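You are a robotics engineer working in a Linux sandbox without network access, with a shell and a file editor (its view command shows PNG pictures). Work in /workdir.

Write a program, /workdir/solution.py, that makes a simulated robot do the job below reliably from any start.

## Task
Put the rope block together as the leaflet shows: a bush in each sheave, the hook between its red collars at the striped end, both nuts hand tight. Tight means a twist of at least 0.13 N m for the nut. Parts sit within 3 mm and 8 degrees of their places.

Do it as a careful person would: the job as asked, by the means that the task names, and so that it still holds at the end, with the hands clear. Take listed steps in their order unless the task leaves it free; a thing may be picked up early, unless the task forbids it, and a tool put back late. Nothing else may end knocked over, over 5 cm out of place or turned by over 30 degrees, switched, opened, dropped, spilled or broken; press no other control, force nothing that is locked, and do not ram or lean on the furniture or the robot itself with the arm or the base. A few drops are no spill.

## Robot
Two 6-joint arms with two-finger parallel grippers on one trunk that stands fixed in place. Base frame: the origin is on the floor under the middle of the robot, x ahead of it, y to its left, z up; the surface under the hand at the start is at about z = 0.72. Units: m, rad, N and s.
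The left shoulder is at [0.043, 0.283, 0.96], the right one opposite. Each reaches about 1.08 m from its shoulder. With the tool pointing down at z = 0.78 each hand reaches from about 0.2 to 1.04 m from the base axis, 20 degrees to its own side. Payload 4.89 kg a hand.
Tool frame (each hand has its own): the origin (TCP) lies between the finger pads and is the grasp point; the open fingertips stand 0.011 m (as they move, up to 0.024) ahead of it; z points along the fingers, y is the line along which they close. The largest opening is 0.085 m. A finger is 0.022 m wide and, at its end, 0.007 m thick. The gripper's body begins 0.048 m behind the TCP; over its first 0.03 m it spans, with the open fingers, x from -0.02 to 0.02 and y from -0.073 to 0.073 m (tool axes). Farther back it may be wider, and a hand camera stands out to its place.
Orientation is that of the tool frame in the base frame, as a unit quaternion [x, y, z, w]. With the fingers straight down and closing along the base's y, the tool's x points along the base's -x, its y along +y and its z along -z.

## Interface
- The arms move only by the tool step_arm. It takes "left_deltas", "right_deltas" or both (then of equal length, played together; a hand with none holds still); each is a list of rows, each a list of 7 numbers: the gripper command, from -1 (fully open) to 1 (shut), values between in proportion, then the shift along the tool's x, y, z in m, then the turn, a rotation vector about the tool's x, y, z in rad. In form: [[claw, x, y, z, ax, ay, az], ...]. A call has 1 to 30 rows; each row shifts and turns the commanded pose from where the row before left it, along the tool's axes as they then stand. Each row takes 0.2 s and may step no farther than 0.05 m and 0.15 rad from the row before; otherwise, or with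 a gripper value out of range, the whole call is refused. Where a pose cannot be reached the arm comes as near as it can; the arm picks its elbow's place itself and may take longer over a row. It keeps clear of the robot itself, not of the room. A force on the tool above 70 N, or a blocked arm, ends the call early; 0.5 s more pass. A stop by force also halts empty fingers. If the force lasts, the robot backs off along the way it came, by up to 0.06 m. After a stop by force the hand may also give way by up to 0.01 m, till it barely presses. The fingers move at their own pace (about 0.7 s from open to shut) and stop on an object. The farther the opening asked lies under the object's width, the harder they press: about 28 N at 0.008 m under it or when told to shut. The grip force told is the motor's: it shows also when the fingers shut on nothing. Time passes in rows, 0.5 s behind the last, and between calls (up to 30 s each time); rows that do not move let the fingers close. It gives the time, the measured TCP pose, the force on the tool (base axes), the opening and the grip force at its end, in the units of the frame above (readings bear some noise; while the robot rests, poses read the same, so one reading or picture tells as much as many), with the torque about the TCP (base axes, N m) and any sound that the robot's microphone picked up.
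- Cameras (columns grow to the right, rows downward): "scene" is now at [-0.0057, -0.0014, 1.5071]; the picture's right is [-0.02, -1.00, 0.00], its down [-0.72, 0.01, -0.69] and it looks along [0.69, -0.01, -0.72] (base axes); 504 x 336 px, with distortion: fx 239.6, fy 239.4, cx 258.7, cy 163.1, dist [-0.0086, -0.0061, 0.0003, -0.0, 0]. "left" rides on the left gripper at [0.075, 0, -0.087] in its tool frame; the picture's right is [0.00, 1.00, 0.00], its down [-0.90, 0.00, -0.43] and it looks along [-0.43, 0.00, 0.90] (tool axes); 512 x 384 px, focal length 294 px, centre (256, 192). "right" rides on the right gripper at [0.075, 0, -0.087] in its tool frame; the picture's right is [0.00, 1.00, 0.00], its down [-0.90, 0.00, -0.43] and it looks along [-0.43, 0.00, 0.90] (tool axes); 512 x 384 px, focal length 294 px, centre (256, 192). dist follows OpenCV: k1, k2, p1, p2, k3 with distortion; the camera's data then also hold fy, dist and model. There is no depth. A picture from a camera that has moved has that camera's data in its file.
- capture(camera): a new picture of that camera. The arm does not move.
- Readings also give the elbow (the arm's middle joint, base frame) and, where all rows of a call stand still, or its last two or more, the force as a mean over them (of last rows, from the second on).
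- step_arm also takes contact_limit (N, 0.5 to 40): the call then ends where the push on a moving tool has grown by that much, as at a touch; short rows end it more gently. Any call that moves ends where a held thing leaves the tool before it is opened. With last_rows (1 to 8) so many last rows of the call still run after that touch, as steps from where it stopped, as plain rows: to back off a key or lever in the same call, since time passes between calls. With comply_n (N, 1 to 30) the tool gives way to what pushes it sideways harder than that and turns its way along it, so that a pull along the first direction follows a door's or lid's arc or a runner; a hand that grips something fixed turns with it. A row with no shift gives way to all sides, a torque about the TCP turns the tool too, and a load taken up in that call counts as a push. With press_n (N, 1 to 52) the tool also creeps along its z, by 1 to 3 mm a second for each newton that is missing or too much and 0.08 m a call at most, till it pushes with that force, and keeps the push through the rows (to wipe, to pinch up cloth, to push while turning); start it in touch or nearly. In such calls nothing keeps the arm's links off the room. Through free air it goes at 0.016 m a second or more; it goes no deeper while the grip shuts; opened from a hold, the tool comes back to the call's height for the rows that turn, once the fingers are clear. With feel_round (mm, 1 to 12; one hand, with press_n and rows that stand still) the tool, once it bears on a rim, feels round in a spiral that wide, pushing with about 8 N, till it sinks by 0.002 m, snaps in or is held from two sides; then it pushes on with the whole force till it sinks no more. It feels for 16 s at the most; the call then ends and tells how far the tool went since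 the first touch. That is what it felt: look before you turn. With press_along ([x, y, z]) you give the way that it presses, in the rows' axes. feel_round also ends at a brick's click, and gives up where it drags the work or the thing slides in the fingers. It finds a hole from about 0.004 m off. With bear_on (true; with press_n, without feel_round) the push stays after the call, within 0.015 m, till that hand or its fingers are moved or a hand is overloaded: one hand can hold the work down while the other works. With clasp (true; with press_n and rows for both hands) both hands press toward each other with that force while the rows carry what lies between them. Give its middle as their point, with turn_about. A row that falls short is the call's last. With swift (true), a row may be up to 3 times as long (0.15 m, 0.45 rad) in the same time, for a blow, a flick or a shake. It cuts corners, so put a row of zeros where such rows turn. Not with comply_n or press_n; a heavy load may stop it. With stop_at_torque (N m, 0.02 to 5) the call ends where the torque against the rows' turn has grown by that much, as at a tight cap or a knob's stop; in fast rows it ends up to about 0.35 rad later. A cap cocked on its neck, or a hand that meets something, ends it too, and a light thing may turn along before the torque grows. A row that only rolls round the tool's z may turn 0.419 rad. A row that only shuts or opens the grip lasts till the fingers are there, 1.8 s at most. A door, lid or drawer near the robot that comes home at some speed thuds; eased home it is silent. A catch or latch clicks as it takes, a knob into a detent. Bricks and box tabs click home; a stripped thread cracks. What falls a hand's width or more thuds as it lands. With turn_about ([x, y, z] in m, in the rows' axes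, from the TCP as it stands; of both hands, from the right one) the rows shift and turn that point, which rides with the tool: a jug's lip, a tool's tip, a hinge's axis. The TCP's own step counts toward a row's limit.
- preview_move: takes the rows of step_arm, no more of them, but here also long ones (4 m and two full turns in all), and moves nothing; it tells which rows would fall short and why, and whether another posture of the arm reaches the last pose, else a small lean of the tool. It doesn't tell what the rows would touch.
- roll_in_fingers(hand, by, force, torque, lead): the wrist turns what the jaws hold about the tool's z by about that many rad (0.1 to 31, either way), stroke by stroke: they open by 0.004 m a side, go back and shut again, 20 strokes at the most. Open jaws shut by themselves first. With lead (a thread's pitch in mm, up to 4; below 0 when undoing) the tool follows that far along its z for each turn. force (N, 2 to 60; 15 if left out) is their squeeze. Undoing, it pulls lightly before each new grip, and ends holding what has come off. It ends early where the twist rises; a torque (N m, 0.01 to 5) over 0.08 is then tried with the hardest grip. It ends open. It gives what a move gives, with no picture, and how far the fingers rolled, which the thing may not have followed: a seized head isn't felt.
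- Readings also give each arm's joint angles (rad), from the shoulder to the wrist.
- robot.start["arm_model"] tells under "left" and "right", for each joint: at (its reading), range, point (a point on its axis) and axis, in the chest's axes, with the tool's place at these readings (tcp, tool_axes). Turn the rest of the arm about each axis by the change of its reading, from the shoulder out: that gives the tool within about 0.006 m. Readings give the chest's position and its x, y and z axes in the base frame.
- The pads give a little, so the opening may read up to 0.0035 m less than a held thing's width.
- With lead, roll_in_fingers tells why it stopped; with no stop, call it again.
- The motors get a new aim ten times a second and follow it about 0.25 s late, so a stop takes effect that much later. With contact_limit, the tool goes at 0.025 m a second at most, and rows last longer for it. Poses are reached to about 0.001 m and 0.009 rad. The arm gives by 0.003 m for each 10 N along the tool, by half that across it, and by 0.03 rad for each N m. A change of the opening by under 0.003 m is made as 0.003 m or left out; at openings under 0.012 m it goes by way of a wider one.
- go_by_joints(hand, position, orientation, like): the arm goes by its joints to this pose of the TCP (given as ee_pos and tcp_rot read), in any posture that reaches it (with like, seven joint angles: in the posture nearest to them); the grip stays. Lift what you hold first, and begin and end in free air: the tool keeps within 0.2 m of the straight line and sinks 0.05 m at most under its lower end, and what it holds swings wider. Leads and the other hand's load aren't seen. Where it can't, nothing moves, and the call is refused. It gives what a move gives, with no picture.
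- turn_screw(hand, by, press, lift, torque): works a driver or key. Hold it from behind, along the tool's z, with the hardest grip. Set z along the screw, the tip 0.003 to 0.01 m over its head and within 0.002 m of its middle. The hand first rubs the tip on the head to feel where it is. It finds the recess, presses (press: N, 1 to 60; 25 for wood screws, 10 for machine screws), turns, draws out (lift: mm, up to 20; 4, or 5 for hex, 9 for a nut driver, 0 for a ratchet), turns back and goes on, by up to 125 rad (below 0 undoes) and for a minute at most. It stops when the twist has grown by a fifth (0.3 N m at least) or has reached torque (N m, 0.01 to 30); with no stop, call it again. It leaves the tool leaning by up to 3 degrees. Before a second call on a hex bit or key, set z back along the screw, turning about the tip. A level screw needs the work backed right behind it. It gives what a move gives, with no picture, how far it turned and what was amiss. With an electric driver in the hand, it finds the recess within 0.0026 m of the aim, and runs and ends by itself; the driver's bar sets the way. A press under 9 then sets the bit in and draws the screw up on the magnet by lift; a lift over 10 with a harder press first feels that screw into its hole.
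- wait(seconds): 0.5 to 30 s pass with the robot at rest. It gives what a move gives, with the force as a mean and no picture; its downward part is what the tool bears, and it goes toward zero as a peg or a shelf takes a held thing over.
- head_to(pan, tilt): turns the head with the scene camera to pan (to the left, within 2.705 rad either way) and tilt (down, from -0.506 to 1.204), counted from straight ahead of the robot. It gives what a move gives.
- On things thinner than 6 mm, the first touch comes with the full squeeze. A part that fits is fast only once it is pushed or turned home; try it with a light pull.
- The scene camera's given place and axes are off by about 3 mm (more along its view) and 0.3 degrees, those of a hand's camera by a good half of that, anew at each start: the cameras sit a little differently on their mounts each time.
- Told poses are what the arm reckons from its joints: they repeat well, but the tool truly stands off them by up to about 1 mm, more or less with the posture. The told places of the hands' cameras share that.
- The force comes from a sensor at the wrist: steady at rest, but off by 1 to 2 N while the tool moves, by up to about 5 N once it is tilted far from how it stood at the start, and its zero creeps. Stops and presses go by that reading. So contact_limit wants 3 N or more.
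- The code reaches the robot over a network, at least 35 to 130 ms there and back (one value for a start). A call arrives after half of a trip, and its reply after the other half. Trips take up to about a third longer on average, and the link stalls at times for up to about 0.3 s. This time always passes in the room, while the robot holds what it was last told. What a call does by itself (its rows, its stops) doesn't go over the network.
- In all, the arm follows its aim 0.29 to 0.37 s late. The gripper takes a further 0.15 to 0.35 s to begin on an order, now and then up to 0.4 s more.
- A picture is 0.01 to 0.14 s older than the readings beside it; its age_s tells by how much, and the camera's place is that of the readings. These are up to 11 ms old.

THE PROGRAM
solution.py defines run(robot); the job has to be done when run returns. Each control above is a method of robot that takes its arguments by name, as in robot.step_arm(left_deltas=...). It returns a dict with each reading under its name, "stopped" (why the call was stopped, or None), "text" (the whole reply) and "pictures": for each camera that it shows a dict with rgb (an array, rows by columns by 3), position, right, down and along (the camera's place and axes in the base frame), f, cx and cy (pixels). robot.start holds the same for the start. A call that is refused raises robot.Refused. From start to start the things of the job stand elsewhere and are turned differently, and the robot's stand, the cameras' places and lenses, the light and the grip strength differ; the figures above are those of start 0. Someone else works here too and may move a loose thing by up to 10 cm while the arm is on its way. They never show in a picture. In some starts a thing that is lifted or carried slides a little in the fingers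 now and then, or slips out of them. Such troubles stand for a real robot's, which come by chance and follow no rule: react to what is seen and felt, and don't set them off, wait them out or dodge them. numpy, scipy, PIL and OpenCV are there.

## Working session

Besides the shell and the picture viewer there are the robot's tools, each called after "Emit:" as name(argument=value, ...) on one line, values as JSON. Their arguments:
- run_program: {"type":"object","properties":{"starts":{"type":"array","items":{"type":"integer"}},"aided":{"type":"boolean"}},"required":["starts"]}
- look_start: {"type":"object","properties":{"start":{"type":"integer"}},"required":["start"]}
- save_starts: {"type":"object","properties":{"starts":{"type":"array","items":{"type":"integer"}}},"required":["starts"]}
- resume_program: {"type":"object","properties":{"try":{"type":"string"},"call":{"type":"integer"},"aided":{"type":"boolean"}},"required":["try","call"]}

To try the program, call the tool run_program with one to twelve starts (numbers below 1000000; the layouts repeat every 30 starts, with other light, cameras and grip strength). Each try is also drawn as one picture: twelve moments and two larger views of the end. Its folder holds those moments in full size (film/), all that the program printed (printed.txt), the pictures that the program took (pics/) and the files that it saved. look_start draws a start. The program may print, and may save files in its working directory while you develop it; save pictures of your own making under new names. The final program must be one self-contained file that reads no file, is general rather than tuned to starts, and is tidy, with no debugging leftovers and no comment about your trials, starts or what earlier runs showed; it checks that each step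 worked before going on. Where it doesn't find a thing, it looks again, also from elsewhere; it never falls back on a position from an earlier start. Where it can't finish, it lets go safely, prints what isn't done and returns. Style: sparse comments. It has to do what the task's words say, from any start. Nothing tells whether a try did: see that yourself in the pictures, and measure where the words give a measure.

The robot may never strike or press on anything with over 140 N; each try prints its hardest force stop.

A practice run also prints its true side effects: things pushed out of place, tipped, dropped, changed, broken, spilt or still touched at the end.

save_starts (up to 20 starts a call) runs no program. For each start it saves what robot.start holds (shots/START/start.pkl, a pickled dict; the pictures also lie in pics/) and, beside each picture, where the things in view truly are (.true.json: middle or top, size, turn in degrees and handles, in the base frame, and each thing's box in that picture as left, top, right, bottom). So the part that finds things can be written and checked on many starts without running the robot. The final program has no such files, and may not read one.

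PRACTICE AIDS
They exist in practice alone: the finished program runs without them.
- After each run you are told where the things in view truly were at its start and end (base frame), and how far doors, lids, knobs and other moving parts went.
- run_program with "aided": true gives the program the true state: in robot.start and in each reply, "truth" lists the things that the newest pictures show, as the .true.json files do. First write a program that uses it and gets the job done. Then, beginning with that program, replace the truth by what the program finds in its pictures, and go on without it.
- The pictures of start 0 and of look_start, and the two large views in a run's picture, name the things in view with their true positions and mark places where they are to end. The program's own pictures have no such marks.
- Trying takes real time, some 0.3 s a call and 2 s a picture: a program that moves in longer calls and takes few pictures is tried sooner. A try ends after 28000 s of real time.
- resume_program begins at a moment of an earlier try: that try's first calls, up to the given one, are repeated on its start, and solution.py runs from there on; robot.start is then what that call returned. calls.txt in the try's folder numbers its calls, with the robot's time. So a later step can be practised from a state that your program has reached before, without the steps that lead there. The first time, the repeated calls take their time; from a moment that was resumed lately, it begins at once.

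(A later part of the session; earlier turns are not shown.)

```bash
cd /workdir/dev; sed -n 1,420p p4_task.py
```

```text
# ---------------------------------------------------------------- the table

KINDS = (FRONT, PLATE, SHEAVE, HOOK, COLLAR, BUSH, SPACER, NUT)


class Part:
    def __init__(self, shape, T, score=1.0, distance=1.0):
        self.shape, self.T, self.score, self.distance = shape, T, score, distance

    @classmethod
    def seen(cls, fit):
        return cls(fit.shape, fit.T, fit.match * fit.seen * min(1.0, fit.colour() / 0.7),
                   np.linalg.norm(fit.T[:3, 3] - fit.view.eye) / fit.seen)

    def update(self, new):
        self.score = max(self.score, new.score)
        if new.distance < 1.25 * self.distance or apart(new.T, self.T) > 0.012:
            turned = yaw_of(new.T) - yaw_of(self.T)
            back = wrap(turned, self.shape.period) - turned if self.shape.period else -turned
            self.T, self.distance = new.T @ pose(yaw=back), new.distance

    def outline(self):
        return carry(self.T, np.c_[self.shape.around, np.zeros(len(self.shape.around))])


class Bench:
    """What is known of the table: loose parts, the rest, bare wood, and the leaflet behind."""

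    CELL = 0.005
    X, Y = np.arange(0.35, 1.2, CELL), np.arange(-0.75, 0.75, CELL)

    def __init__(self):
        self.parts, self.rest = [], None
        self.cells = np.dstack(np.meshgrid(self.X, self.Y, indexing='ij'))
        self.bare = np.zeros(self.cells.shape[:2], bool)
        self.front = np.full(len(self.Y), 0.9)

    def map(self, view):
        pixels = view.project(np.dstack([self.cells, np.full(self.bare.shape, view.table)]))
        self.bare |= sample(view.colours['table'], pixels) > 0.6
        bare = ndimage.binary_opening(self.bare, iterations=2)
        labels, _ = ndimage.label(~bare & (self.X[:, None] > 0.85))
        behind = np.isin(labels, labels[-1][labels[-1] > 0])
        behind = ndimage.binary_opening(np.pad(behind, 6, 'edge'), np.ones((9, 9)))[6:-6, 6:-6]
        self.front = ndimage.minimum_filter1d(self.X[np.where(behind.any(0), behind.argmax(0), -1)], 5)

    def note(self, view, fits, others=()):
        """Takes in the parts found in a view, and forgets those that have plainly gone."""
        for old in list(self.parts):
            if not any(overlap(old, fit) for fit in fits) and view.edges(old.shape, old.T, others)[2] > 0.9:
                seen = view.share(old.shape.colour, old.shape.face, old.shape.height / 2, old.T, others)
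                if seen is not None and seen < 0.15:
                    self.parts.remove(old)
        for new in map(Part.seen, fits):
            rivals = [old for old in self.parts if overlap(old, new)]
            same = [old for old in rivals if old.shape is new.shape]
            if same:
                same[0].update(new)
            elif all(old.score < new.score for old in rivals):
                self.parts = [old for old in self.parts if old not in rivals] + [new]
        if self.rest:
            self.parts = [p for p in self.parts if p.shape in REST_UNDER or not overlap(p, self.rest)]

    def place_rest(self, table):
        for shape, offset in REST_UNDER.items():
            for part in self.best(shape, 1):
                if self.rest is None and part.T[2, 3] > table + REST.height / 2:
                    self.rest = Part(REST, at_height(part.T @ offset, table))

    def best(self, shape, count):
        return sorted((p for p in self.parts if p.shape is shape), key=lambda p: -p.score)[:count]

    def from_leaflet(self, points, table):
        front = np.interp(points[:, 1], self.Y, self.front)
        rise = points[:, 2] - table
        return np.maximum(0.94 * (front + 0.3 * rise - points[:, 0]), rise - 0.275).min()


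def distance_to(things, points):
    return min([1.0] + [shape.distance(carry(inv(T), points)).min() for shape, T in things])


# ---------------------------------------------------------------- getting about and looking

class Site:
    """The two hands over the table, and the block as far as it is built."""

    def __init__(self, robot):
        self.rig, self.bench = Rig(robot), Bench()
        self.hands = self.rig.hands
        self.block, self.done = None, 0

    def seat(self, step):
        return self.block @ pose((step[1], 0, step[2]))

    def stack(self):
        return [(step[0], self.seat(step)) for step in STEPS[:self.done]]

    def built(self):
        return [] if self.block is None else [(BACK, self.block), *self.stack()]

    def obstacles(self, but=None):
        things = [p for p in self.bench.parts if p is not but]
        if self.bench.rest and not (but and but.shape in REST_UNDER):
            things.append(self.bench.rest)
        return [(p.shape, p.T) for p in things] + self.built()

    def clearance(self, hand, tool, gap, things=()):
        points = carry(tool, hand_points(gap))
        near = [(shape, T) for shape, T in things if apart(T, tool) < 0.25]
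        return min(self.bench.from_leaflet(points, hand.table), distance_to(near, points))

    def travel_height(self, hand):
        below = fingertips(0.02)
        if hand.load:
            below = max(below, carry(hand.held, np.c_[hand.load.around, np.zeros(len(hand.load.around))])[:, 2].max())
        return hand.table + 0.075 + below

    def travel(self, hand, goal):
        """Up, over everything on the table, and on to a pose; the other hand makes room."""
        for other in self.hands:
            if other is not hand:
                self.park(other)
        self.cross(hand, goal)

    def rise(self, hand):
        if hand.aim[2, 3] < self.travel_height(hand) - 3 * MM:
            hand.go(at_height(hand.aim, self.travel_height(hand)), 0.02)

    def cross(self, hand, goal):
        self.rise(hand)
        over = at_height(goal, max(goal[2, 3], self.travel_height(hand)))
        points = hand_points(hand.gap)
        if hand.load:
            points = np.vstack([points, Part(hand.load, hand.held).outline()])
        room = [self.bench.from_leaflet(carry(T, points), hand.table) for T in hand.between(hand.aim, over, 16)]
        if min(room) < min(0.02, room[0] - 2 * MM, room[-1] - 2 * MM):
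            for T in (hand.aim, over):
                if T[0, 3] > 0.76:
                    hand.go(shifted(T, (0.75 - T[0, 3], 0, 0)))
        hand.go(over)
        if over[2, 3] > goal[2, 3] + MM:
            hand.go(goal)

    def park(self, hand):
        place = tool_down((0.48, np.sign(hand.shoulder[1]) * 0.48, hand.table + 0.28))
        if np.linalg.norm((hand.aim - place)[:3, 3]) > 0.02:
            self.cross(hand, place)

    def vantage(self, hand, point, yaw, height, lean=0.0):
        """A free pose within reach from which the camera sees this point."""
        for slope in (-0.2, -0.1, 0.0, 0.1):
            goal = hand.facing(point, yaw, height, lean, slope)
            goal[2, 3] = max(goal[2, 3], self.travel_height(hand))
            if hand.spare(goal) > 0 and self.clearance(hand, goal, hand.gap) > 0.01:
                return goal
        return None

    def observe(self, hand):
        view = hand.look()
        shapes = KINDS if self.block is not None else (BACK, *KINDS)
        self.bench.note(view, detect_all(view, shapes, self.built()), self.built())
        return view

    def survey(self, height, shift):
        """Looks over the whole table with both hands."""
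        for hand, columns in zip(self.hands, ((0.42, 0.14), (-0.38, -0.12))):
            hand.open_to(hand.WIDEST)
            for x, y in ((0.56, columns[0]), (0.77, columns[0]), (0.77, columns[1]), (0.56, columns[1])):
                self.travel(hand, tool_down((x, y + shift, hand.table + height)))
                self.bench.map(self.observe(hand))
        self.bench.place_rest(self.hands[0].table)
        if self.block is None and self.bench.best(BACK, 1):
            self.block = self.bench.best(BACK, 1)[0].T
            self.bench.parts = [p for p in self.bench.parts if p.shape is not BACK]

    def needed(self, shape):
        return sum(step[0] is shape for step in STEPS[self.done:])

    def missing(self):
        lost = [shape for shape in KINDS if len(self.bench.best(shape, 9)) < self.needed(shape)]
        return lost + [BACK] * (self.block is None)

    def look_round(self, hand, point):
        """Looks at the table round a point from well above."""
        hand.open_to(hand.WIDEST)
        goal = self.vantage(hand, np.append(point[:2], hand.table), hand.bearing(point), 0.3)
        if goal is not None:
            self.travel(hand, goal)
            return self.observe(hand)
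        return None

    def find_parts(self, shape):
        for height, shift in ((0.28, 0.0), (0.22, 0.08), (0.22, -0.08)):
            if self.missing():
                self.survey(height, shift)
        if self.block is None:
            raise Trouble('the back cheek is not to be seen')
        if not self.bench.best(shape, 1):
            raise Trouble(f'no {shape.name} is to be seen')

    def fit_block(self, view, held=()):
        """Finds the back cheek near where it last stood."""
        start = pose((*self.block[:2, 3], view.table), yaw_of(self.block))
        for radius, spread in ((5 * MM, 0.03), (14 * MM, 0.2)):
            fit = settle(view, BACK, start, radius, [*self.stack(), *held], spread, lying_flat(0.6 * MM))
            if fit.match > 0.55 and fit.seen > 0.2:
                self.block = fit.T
                return fit
        return None

    def calibrate(self, hand):
        """Works out how the camera sits on the hand from several views of the back cheek."""
        hand.open_to(hand.WIDEST)
        fits = []
        for turn, lean, height in ((0, 0, 0.27), (-1.4, 0, 0.21), (0, 0.3, 0.24), (1.4, 0, 0.21), (0, -0.3, 0.2)):
            middle = carry(self.block, BACK.middle)
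            goal = self.vantage(hand, middle, hand.bearing(middle) + turn, height, lean)
            if goal is None:
                continue
            self.travel(hand, goal)
            view = hand.look()
            fit = self.fit_block(view) or self.spot_block(view)
            if fit and fit.seen > 0.4:
                fits = [f for f in fits if apart(f.T, fit.T) < 0.01] + [fit]
        if len(fits) < 3:
            return

        def unpack(v):
            block = fits[0].T @ pose(v[6:9] * (0.02, 0.02, 0), v[9] * 0.2)
            return (hand.mount @ pose(v[:3] * 1.5 * MM, turn=v[3:6] * 0.003),
                    at_height(block, hand.table + v[8] * 0.5 * MM))

        def misses(v):
            mount, block = unpack(v)
            out = [v]
            for fit, wobble in zip(fits, v[10:].reshape(-1, 3)):
                points, found, normals, trust = fit.pairs
                pixels = fit.view.project(carry(block, points), shifted(fit.view.told @ mount, wobble * 0.25 * MM))
                out.append(((pixels - found) * normals).sum(1) * trust)
            return np.concatenate(out)

        solved = least_squares(misses, np.zeros(10 + 3 * len(fits))).x
        if np.abs(solved[10:]).max() < 5:
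            hand.mount, self.block = unpack(solved)
            hand.table, hand.calibrated = self.block[2, 3], True

    def spot_block(self, view):
        found = detect(view, BACK)
        if found:
            self.block = found[0].T
            return found[0]
        return None


# ---------------------------------------------------------------- the job

PITCH = 1.5 * MM
TIGHT = 0.2


def open_width(shape):
    return min(shape.pinch + 0.014, Hand.WIDEST)


class Job(Site):

    # -- choosing grips and places

    def grips(self, hand, part):
        """The tool poses in a part's frame by which this hand can take it, each with its merit."""
        shape = part.shape
        tips = {SHEAVE: 1.2, NUT: 3.0}.get(shape, 2.0) * MM
        if shape in REST_UNDER:
            tips = -4 * MM if part.T[2, 3] > hand.table + REST.height / 2 else 0.6 * MM
        things = self.obstacles(part)
        for turn in np.arange(0, TURN - 0.01, min(shape.period, TURN / 2) or TURN / 24):
            grip = shape.handle @ tool_down((0, 0, tips + fingertips(shape.pinch)), turn)
            merit = self.ease(hand, part.T @ grip, shape, things)
            if merit is not None:
                yield grip, merit - turn * (shape is HOOK)

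    def ease(self, hand, tool, shape, things=()):
        """How easy a pose is for a hand that is open round this part; None if it cannot be."""
        spare = min(hand.spare(tool), hand.spare(shifted(tool, 0.08 * UP)))
        room = self.clearance(hand, tool, open_width(shape), things) if spare > 0 else 0.0
        if room < 1.5 * MM:
            return None
        return min(room, 0.012) / 0.006 + min(spare, 0.04) / 0.04 - 0.3 * abs(hand.twist(tool))

    def setting(self, hand, step, grip):
        """The best tool pose that seats a part held in this grip, with its merit; or None."""
        shape, seat = step[0], self.seat(step)
        if shape.period == TURN:
            goals = [seat @ grip]
        elif shape is NUT:
            stroke = self.stroke(hand, seat @ grip)
            goals = [at_yaw(seat, grip, stroke[0])] if stroke else []
        else:
            goals = [at_yaw(seat, grip, yaw_of(seat) + turn) for turn in (0, np.pi)]
        options = [(goal, merit) for goal in goals if (merit := self.ease(hand, goal, shape)) is not None]
        return max(options, key=lambda option: option[1], default=None)

    def stroke(self, hand, tool):
        """The yaw at which the longest free turn of a nut begins, and its length."""
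        place = tool[:3, 3]
        for sixths in (3, 2, 1):
            for middle in sorted(np.arange(-8, 9) * 0.25, key=abs):
                yaws = hand.bearing(place) + middle + np.linspace(0.5, -0.5, 9) * sixths * NUT.period
                if all(hand.spare(T) > 0 and self.clearance(hand, T, open_width(NUT)) > 6 * MM
                       for T in (tool_down(place, yaw) for yaw in yaws)):
                    return yaws[0], sixths * NUT.period
        return None

    def plan(self, step, parts):
        """The best hand, part and grip that lead straight to this step's seat."""
        plans = []
        for hand, part in itertools.product(self.hands, parts):
            grips = sorted(self.grips(hand, part), key=lambda option: -option[1])
            for grip, merit in grips[:2 if part.shape.period == TURN else 1]:
                if setting := self.setting(hand, step, grip):
                    plans.append((merit + setting[1] + 3 * hand.calibrated, hand, part, grip))
        return max(plans, key=lambda plan: plan[0])[1:] if plans else None

    def free_places(self, hand, shape, grip, but=None):
        """Poses on the bare table where this hand can put a part down, the handiest first."""
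        bench, things = self.bench, self.obstacles(but)
        if self.block is not None:
            things.append((HOOK, self.seat(HOOK_STEP)))
        bare = ndimage.distance_transform_edt(bench.bare) * bench.CELL
        cells = bench.cells[::6, ::6][bare[::6, ::6] > 0.04]
        cells = cells[(cells[:, 0] > 0.48) & (cells[:, 0] < 0.82) & (np.abs(cells[:, 1]) < 0.5)]
        for x, y in sorted(cells, key=lambda cell: np.hypot(cell[0] - 0.62, cell[1])):
            for turn in (0, 0.8, -0.8, 1.6, -1.6, 2.4, -2.4)[:7 if shape.period == TURN else 1]:
                spot = pose((x, y, hand.table), hand.bearing(np.array([x, y])) + turn - tool_yaw(grip))
                place = Part(shape, spot @ pose(-shape.middle))
                if (distance_to(things, place.outline()) > 0.025
                        and self.ease(hand, place.T @ grip, shape, things) is not None):
                    yield place

    # -- taking a part and putting it down

    def refit(self, view, part):
        """Makes sure that a part still lies where it was seen."""
        fit = settle(view, part.shape, part.T, 7 * MM, self.built())
        if fit.match < 0.45 or fit.colour() < 0.35:
            self.bench.parts = [p for p in self.bench.parts if p is not part]
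            raise Trouble(f'the {part.shape.name} is not where it was')
        part.T = fit.T

    def take(self, hand, part, grip):
        shape = part.shape
        hand.open_to(hand.WIDEST)
        self.travel(hand, at_height(part.T @ grip, self.travel_height(hand)))
        self.refit(self.observe(hand), part)
        if self.ease(hand, part.T @ grip, shape, self.obstacles(part)) is None:
            raise Trouble(f'there is no room for this grip on the {shape.name}')
        hand.open_to(open_width(shape))
        hand.go(shifted(part.T @ grip, 0.024 * UP), 0.02)
        self.refit(hand.look(), part)
        goal = part.T @ grip
        if apart(goal, hand.tool) > 1.5 * MM:
            hand.go(shifted(goal, 0.024 * UP))
        if hand.move(goal, 4 * MM, contact_limit=5.0) and hand.tool[2, 3] > goal[2, 3] + 1.5 * MM:
            raise Trouble(f'the fingers met something on the way to the {shape.name}')
        self.refit(hand.look(), part)
        if apart(part.T @ grip, hand.tool) > 3 * MM:
            raise Trouble(f'the {shape.name} has shifted')
        hand.open_to(shape.pinch - 9 * MM if shape.pinch > 0.021 else 0.0)
        if abs(hand.gap + 0.7 * MM - shape.pinch) > 3 * MM:
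            hand.open_to(open_width(shape))
            raise Trouble(f'the {shape.name} is not between the fingers')
        self.bench.parts = [p for p in self.bench.parts if p is not part]
        hand.load, hand.held = shape, inv(hand.tool) @ part.T
        hand.held[1, 3] -= (hand.held @ shape.handle)[1, 3]

    def let_go(self, hand):
        shape, hand.load = hand.load, None
        hand.open_to(shape.pinch + 0.012)

    def put_down(self, hand, place):
        goal = place.T @ inv(hand.held)
        self.travel(hand, shifted(goal, 0.02 * UP))
        hand.lower(goal[2, 3] - 2 * MM, 2 * MM)
        self.let_go(hand)
        self.bench.parts.append(place)
        self.rise(hand)

    def shift(self, parts, suits):
        """Carries one of these parts to a free place that suits."""
        options = [(merit, hand, part, grip) for hand in self.hands for part in parts
                   for grip, merit in sorted(self.grips(hand, part), key=lambda option: -option[1])[:2]]
        for _, hand, part, grip in sorted(options, key=lambda option: -option[0]):
            for place in itertools.islice(self.free_places(hand, part.shape, grip, part), 60):
                if suits(place):
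                    self.take(hand, part, grip)
                    return self.put_down(hand, place)
        raise Trouble(f'the {parts[0].shape.name} is out of reach')

    # -- putting it on

    def block_vantage(self, hand, goal):
        """The pose near a goal from which the hand sees most of the block."""
        best, best_merit = at_height(goal, self.travel_height(hand)), -np.inf
        for dx in (0, -0.025, 0.025, -0.05, 0.05, -0.075, -0.1):
            for dy in (0, -0.05, 0.05, -0.08, 0.08):
                T = at_height(goal @ pose((dx, dy, 0)), self.travel_height(hand) + 0.01)
                held = [(hand.load, T @ hand.held)] if hand.load else []
                if hand.spare(T) < 0 or self.clearance(hand, T, hand.gap) < 0.01:
                    continue
                merit = hand.would_see(T).edges(BACK, self.block, held)[2] - 2 * np.hypot(dx, 1.5 * dy)
                if merit > best_merit:
                    best, best_merit = T, merit
        return best

    def fit_load(self, hand, view):
        """Finds how the part lies in the fingers."""
        shape, start = hand.load, view.tool @ hand.held
        turns = np.arange(-3, 4) * 0.025 if shape.period else [0.0]
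        starts = [start @ shape.handle @ pose(yaw=turn) @ inv(shape.handle) for turn in turns]
```

```bash
cd /workdir/dev; sed -n 421,900p p4_task.py; cat dbg.py; cat build.sh last.sh util.py vz.py
```

```text
        fit = Fit(view, shape, search(view, shape, starts, 3 * MM), (2 * MM, 2 * MM, 0.2 * MM, 0.005, 0.005, 0.05))
        if fit.match < 0.45:
            raise Trouble(f'the {shape.name} has slid in the fingers')
        hand.held = inv(view.tool) @ fit.T
        return fit

    def goal_for(self, hand, step):
        setting = self.setting(hand, step, inv(hand.held))
        if setting is None:
            raise Trouble(f'the {step[0].name} cannot be put on in this grip')
        goal = tool_down(setting[0][:3, 3], tool_yaw(setting[0]))
        return shifted(goal, (self.seat(step) - goal @ hand.held)[:3, 3])

    def line_up(self, hand, step):
        """Measures the held part against the block in one picture; gives the pose that seats it."""
        self.travel(hand, self.block_vantage(hand, self.goal_for(hand, step)))
        view = hand.look()
        held = self.fit_load(hand, view)
        if not self.fit_block(view, [(held.shape, held.T)]):
            raise Trouble('the block is not where it was')
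        return self.goal_for(hand, step)

    def put_on(self, hand, step):
        shape, pin, height = step
        top = PIN_TOP[PLAIN if shape in REST_UNDER else pin] - height
        for attempt in range(3):
            goal = self.line_up(hand, step)
            z = goal[2, 3]
            self.travel(hand, at_height(goal, self.travel_height(hand)))
            hand.go(at_height(goal, z + top + 4 * MM), 0.01)
            if hand.lower(z + top - 4 * MM, MM):
                if shape.period == TURN and attempt == 0:
                    continue
                hand.feel_down()
            if hand.tool[2, 3] > z + top - 3 * MM:
                continue
            if shape is NUT:
                return self.screw_on(hand, goal)
            hand.lower(z - 2 * MM)
            if hand.tool[2, 3] > z + 2.5 * MM:
                hand.feel_down()
            if hand.tool[2, 3] < z + 2.5 * MM:
                return self.let_go(hand)
        raise Trouble(f'the {shape.name} does not go on')

    def screw_on(self, hand, goal):
        """Runs a nut down its pin stroke by stroke, till the wrist feels it tight."""
        hand.lower(goal[2, 3], MM, 3.0)
        start, stroke = self.stroke(hand, goal)
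        place, hand.load = hand.aim[:3, 3].copy(), None
        turned = 0.0
        while turned < 60:
            free = hand.reading('torque')[2]
            slow = place[2] - goal[2, 3] < 1.5 * MM
            place[2] = max(place[2] - PITCH * stroke / TURN, goal[2, 3])
            stopped = hand.move(tool_down(place, start - stroke), turn_step=0.06 if slow else 0.14, stop_at_torque=TIGHT)
            turned += start - hand.heading(hand.tool)
            if stopped:
                break
            hand.open_to(NUT.pinch + 0.012)
            hand.go(tool_down(place, start))
            hand.open_to(0.0)
        hand.open_to(NUT.pinch + 0.012)

    def check_seated(self, hand, step):
        """Whether a picture shows this step's part in its place."""
        shape = step[0]
        hand.open_to(hand.WIDEST)
        self.travel(hand, self.block_vantage(hand, hand.aim))
        view = hand.look()
        self.fit_block(view, [(shape, self.seat(step))])
        seat = self.seat(step)
        starts = [shifted(seat, dz * UP) for dz in np.arange(0, 0.03, 0.002)]
        fit = Fit(view, shape, search(view, shape, starts, MM, self.built()),
                  (0.5 * MM, 0.5 * MM, 2 * MM, 0.03, 0.03, 0.1), self.built())
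        return True

    def in_the_way(self, part, step, goal):
        thing = [(part.shape, part.T)]
        under = step[0] is HOOK and distance_to(thing, Part(HOOK, at_height(self.seat(step), 0)).outline()) < 0.01
        return under or distance_to(thing, carry(goal, hand_points(open_width(step[0])))) < 1.5 * MM

    def do(self, step):
        shape = step[0]
        self.find_parts(shape)
        parts = self.bench.best(shape, self.needed(shape))
        plan = self.plan(step, parts)
        if plan is None:
            return self.shift(parts, lambda place: self.plan(step, [place]))
        hand, part, grip = plan
        goal = self.setting(hand, step, grip)[0]
        for other in self.bench.parts:
            if other is not part and self.in_the_way(other, step, goal):
                return self.shift([other], lambda place: not self.in_the_way(place, step, goal))
        self.take(hand, part, grip)
        self.put_on(hand, step)
        self.rise(hand)
        if not self.check_seated(hand, step):
            raise Trouble(f'the {shape.name} is not in its place')
        self.done += 1

    def recover(self):
        """Frees both hands and looks round where they were at work."""
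        for hand in self.hands:
            where = hand.aim[:3, 3].copy()
            busy = where[2] < hand.table + 0.2
            if hand.load:
                self.put_down(hand, next(self.free_places(hand, hand.load, inv(hand.held))))
            self.rise(hand)
            if busy and self.missing():
                self.look_round(hand, where)

    def work(self):
        self.find_parts(STEPS[0][0])
        for hand in self.hands:
            self.calibrate(hand)
        troubles = 0
        while self.done < len(STEPS) and troubles < 8:
            try:
                self.do(STEPS[self.done])
            except Trouble as trouble:
                print(f'Looking again: {trouble}.')
                troubles += 1
                self.recover()
        for hand in self.hands:
            self.park(hand)


def at_yaw(seat, grip, yaw):
    """The tool pose of this yaw that puts a round part, so gripped, on its seat."""
    return seat @ pose(yaw=yaw - yaw_of(seat) - tool_yaw(grip)) @ grip


# ---- development hooks
import pickle as _pk, os as _os, traceback as _tb, functools as _ft
np.set_printoptions(precision=2, suppress=True, linewidth=200)
_N = {'calls': 0, 'fits': [], 'view': None}
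_SH = {s.name: s for s in (BACK, REST, *KINDS)}
_LOG = open('log.txt', 'w', buffering=1)
def _log(*a): print('[%d %.0fs]' % (_N['calls'], _N['job'].rig.now['t']), *a, file=_LOG)
def _say(*a): _log(*a); print('[%d]' % _N['calls'], *a)
_call = Rig.call
def _counted(self, control, **kw):
    _N['calls'] += 1
    out = _call(self, control, **kw)
    if out and control != 'capture' and 'as much as was asked' not in out: _log('   stopped: %s' % out[:250])
    snd = [l for l in self.now.get('text', '').split('\n') if 'sound' in l or 'heard' in l]
    if snd: _say('  ', snd)
    return out
Rig.call = _counted
_look = Hand.look
def _saved_look(self):
    v = _look(self)
    v.number = _N['calls']; v.truth = self.rig.now.get('truth'); v.drawn = []
    job = _N.get('job')
    _pk.dump(dict(pic=self.picture, mount=self.mount, tool=v.tool, gap=self.gap, table=self.table, side=self.side, truth=v.truth, calibrated=self.calibrated,
                  load=self.load and (self.load.name, self.held), block=job.block, done=job.done, parts=[(p.shape.name, p.T) for p in job.bench.parts]), open('v%04d.pkl' % v.number, 'wb'))
    return v
Hand.look = _saved_look
_init = Fit.__init__
def _fit_init(self, *a, **k):
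    _init(self, *a, **k); _N['fit'] = self
Fit.__init__ = _fit_init
_TN = {'bush': 'bronze bush', 'spacer': 'long spacer', 'collar': 'hook collar'}
_OFF = {'back cheek': (8, 0, 30), 'front cheek': (8, 0, 2), 'middle plate': (-17, 0, 2), 'hook': (42, 2, 7)}
def _err(fit):
    tr = getattr(fit.view, 'truth', None)
    if not tr: return ''
    c = carry(fit.T, np.array(_OFF.get(fit.shape.name, (0, 0, fit.shape.height * 500))) * MM)
    c2 = [t for t in tr if t['name'] == _TN.get(fit.shape.name, fit.shape.name)]
    if not c2: return 'no truth'
    t = min(c2, key=lambda t: np.linalg.norm(c - t['centre']))
    return 'err %s tilt %s' % (np.round((c - t['centre']) * 1000, 1), t['tilt']) + (' dyaw %.1f' % np.degrees(wrap(yaw_of(fit.T) - np.radians(t['yaw']), fit.shape.period)) if fit.shape.period else '')
def _desc(f): return '%s m%.2f s%.2f c%.2f at %s %.1f %s' % (f.shape.name, f.match, f.seen, f.colour(), np.round(f.T[:3, 3] * 1000, 1), np.degrees(yaw_of(f.T)), _err(f))
def _wrap(cls, name, before=None, after=None):
    old = getattr(cls, name, None)
    if old is None: return
    @_ft.wraps(old)
    def new(self, *a, **k):
        ctx = before(self, *a, **k) if before else None
        try: out = old(self, *a, **k)
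        except Trouble as t:
            if after: after(self, ctx, t, *a, **k)
            raise
        if after: after(self, ctx, out, *a, **k)
        return out
    setattr(cls, name, new)
class _P(_pk.Pickler):
    def persistent_id(self, o):
        if isinstance(o, Shape): return o.name
def _checkpoint(self, *a):
    _log('=== step', self.done, STEPS[min(self.done, 12)][0].name)
    b = self.bench
    st = dict(job={k: v for k, v in vars(self).items() if k not in ('rig', 'bench', 'hands')}, parts=[dict(vars(p)) for p in b.parts], rest=b.rest and dict(vars(b.rest)), bare=b.bare, front=b.front,
              hands=[{k: v for k, v in vars(h).items() if k != 'rig'} for h in self.hands], calls=_N['calls'], arm_model=self.rig.now['arm_model'])
    _P(open('s%04d.pkl' % _N['calls'], 'wb')).dump(st)
_wrap(Job, 'do', _checkpoint)
_wrap(Job, 'refit', None, lambda s, c, o, *a: _log('  refit', _desc(_N['fit'])))
_wrap(Job, 'take', lambda s, h, p, g: _log('take', p.shape.name, h.side, np.round(p.T[:3, 3] * 1000), 'twist %.0f' % np.degrees(h.twist(p.T @ g)), 'spare %.3f' % h.spare(p.T @ g)), lambda s, c, o, h, *a: _log('  gap', h.gap))
_wrap(Job, 'fit_load', lambda s, h, v: h.held.copy(), lambda s, c, o, h, v: _log('  held', _desc(o if isinstance(o, Fit) else _N['fit']), 'moved', (h.held - c)[:3, 3] * 1000, 'tilt %.1f' % np.degrees(tilt_of(h.held)), 'gap', h.gap))
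_wrap(Site, 'fit_block', None, lambda s, c, o, *a, **k: _log('  block', 'OK' if o else 'FAILED', _desc(_N['fit'])))
_wrap(Job, 'check_seated', None, lambda s, c, o, h, step: _log('  seated', o, _desc(_N['fit']), 'off', (inv(s.seat(step)) @ _N['fit'].T)[:3, 3] * 1000))
_wrap(Site, 'calibrate', None, lambda s, c, o, h: _log('calibrated', h.side, h.calibrated, 'table %.1f' % (h.table * 1000), h.mount[:3, 3] * 1000))
_wrap(Site, 'survey', None, lambda s, c, o, *a: _log('survey', a, 'missing', [m.name for m in s.missing()], [(p.shape.name, round(p.score, 2), np.round(p.T[:2, 3] * 1000).tolist()) for p in s.bench.parts if p.score < 0.6 or p not in s.bench.best(p.shape, s.needed(p.shape))]))
_wrap(Hand, 'lower', None, lambda s, c, o, z, *a: _log('  lower', o, 'left %.1f' % ((s.tool[2, 3] - z) * 1000), 'xy', (s.tool - s.aim)[:2, 3] * 1000, s.reading('wrist_force')))
_wrap(Hand, 'feel_down', lambda s: s.tool, lambda s, c, o: _say('  felt', s.load and s.load.name, (s.tool - c)[:3, 3] * 1000, s.rig.now['text'].split('head pan')[1][24:200].strip()))
_wrap(Hand, 'move', None, lambda s, c, o, g, *a, **k: 'stop_at_torque' in k and _log('  stroke', o and o[:40], 'z %.1f' % (s.tool[2, 3] * 1000), 'yaw %.0f' % np.degrees(s.heading(s.tool)), s.reading('wrist_force'), s.reading('torque'), s.gap))
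_wrap(Job, 'shift', lambda s, parts, f: _say('shift', parts[0].shape.name))
_tinit = Trouble.__init__
def _trouble_init(self, *a): _tinit(self, *a); _log('TROUBLE', *a); print('[%d]' % _N['calls'], end=' ')
Trouble.__init__ = _trouble_init
class _U(_pk.Unpickler):
    def persistent_load(self, n): return _SH[n]
def _part(d):
    p = Part.__new__(Part); vars(p).update(d); return p
def _resume(robot, path):
    st = _U(open(path, 'rb')).load()
    robot.start = dict(robot.start, arm_model=st['arm_model'], pictures={h['side']: h['picture'] for h in st['hands']})
    job = Job(robot); vars(job).update(st['job'])
    job.bench.bare, job.bench.front = st['bare'], st['front']
    job.bench.parts = [_part(d) for d in st['parts']]; job.bench.rest = st['rest'] and _part(st['rest'])
    for h, d in zip(job.hands, st['hands']): vars(h).update(d)
    _N['calls'] = st['calls']; _N['job'] = job
    return job
def run(robot):
    job = Job(robot); _N['job'] = job
    try: job.work()
    except Exception: _say(_tb.format_exc())
    _say('END done', job.done)
#!/bin/bash
cd /workdir/dev; cat p1_shapes.py p2_vision.py p3_hand.py p4_task.py "$@" > ../solution.py; python3 -c "import ast;ast.parse(open('../solution.py').read())"
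#!/bin/bash
cd /workdir; d=$(ls -d runs/*_start$1 runs/*_start$1_* 2>/dev/null| sort | tail -1); echo $d; cat $d/printed.txt | cut -c1-${2:-260}
import numpy as np, cv2, pickle
def load(f): return pickle.load(open(f,'rb'))
def proj(pic,P):
    d=np.asarray(P)-pic['position']
    z=d@pic['along']
    return np.stack([pic['cx']+pic['f']*(d@pic['right'])/z, pic['cy']+pic['f']*(d@pic['down'])/z],-1)
def rect(pic,c,yaw,w,h,res=0.0002,grid=0.01):
    xs=np.arange(-w/2,w/2+1e-9,res); ys=np.arange(h/2,-h/2-1e-9,-res)
    X,Y=np.meshgrid(xs,ys); ca,sa=np.cos(np.radians(yaw)),np.sin(np.radians(yaw))
    P=np.stack([c[0]+ca*X-sa*Y,c[1]+sa*X+ca*Y,np.full_like(X,c[2])],-1)
    uv=(proj(pic,P)-0.5).astype(np.float32)
    im=cv2.remap(pic['rgb'],uv[...,0],uv[...,1],cv2.INTER_CUBIC)
    im=np.clip(255*(im/255.)**0.7,0,255).astype(np.uint8)
    if grid:
        for gx in np.arange(-int(w/2/grid),int(w/2/grid)+1)*grid:
            for gy in np.arange(-int(h/2/grid),int(h/2/grid)+1)*grid:
                cv2.circle(im,(int(round((gx+w/2)/res)),int(round((h/2-gy)/res))),1,(255,0,255) if abs(gx)+abs(gy)>1e-6 else (0,255,0),-1)
    return im
def tile(ims,out,cols):
    h=max(i.shape[0] for i in ims); w=max(i.shape[1] for i in ims)
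    W=np.zeros((h*((len(ims)+cols-1)//cols),w*cols,3),np.uint8)
    for i,m in enumerate(ims): W[h*(i//cols):h*(i//cols)+m.shape[0],w*(i%cols):w*(i%cols)+m.shape[1]]=m
    cv2.imwrite(out,W[...,::-1])
import sys,glob
exec(open('p1_shapes.py').read()+open('p2_vision.py').read())
from util import *
SH={s.name:s for s in (REST,BACK,FRONT,PLATE,SHEAVE,BUSH,SPACER,COLLAR,NUT,HOOK)}
def vload(f):
    d=load(f); v=View(d['pic'],d['mount'],d['tool'],d['gap'],d['table']); v.d=d; return v
def zoom(v,fits,c=None,half=45,scale=6,gamma=0.6):
    if c is None: c=v.project(carry(fits[0].T,fits[0].shape.middle+UP*fits[0].shape.height/2))
    x0,y0=int(c[0]-half),int(c[1]-half)
    M=np.array([[1/scale,0,x0+0.5/scale-0.5],[0,1/scale,y0+0.5/scale-0.5]])
    im=cv2.warpAffine(v.rgb,M,(2*half*scale,2*half*scale),flags=cv2.INTER_CUBIC|cv2.WARP_INVERSE_MAP)
    im=(255*(np.clip(im,0,255)/255)**gamma).astype(np.uint8)
    for f in fits:
        if not hasattr(f,'pairs'): continue
        uv=(v.project(carry(f.T,f.pairs[0]))-(x0,y0)+0.5)*scale-0.5
        for (u,w),c in zip(uv,f.pairs[3]): cv2.circle(im,(int(round(u)),int(round(w))),1,(0,255,0) if c>0.5 else (255,0,255),-1)
    return im
```

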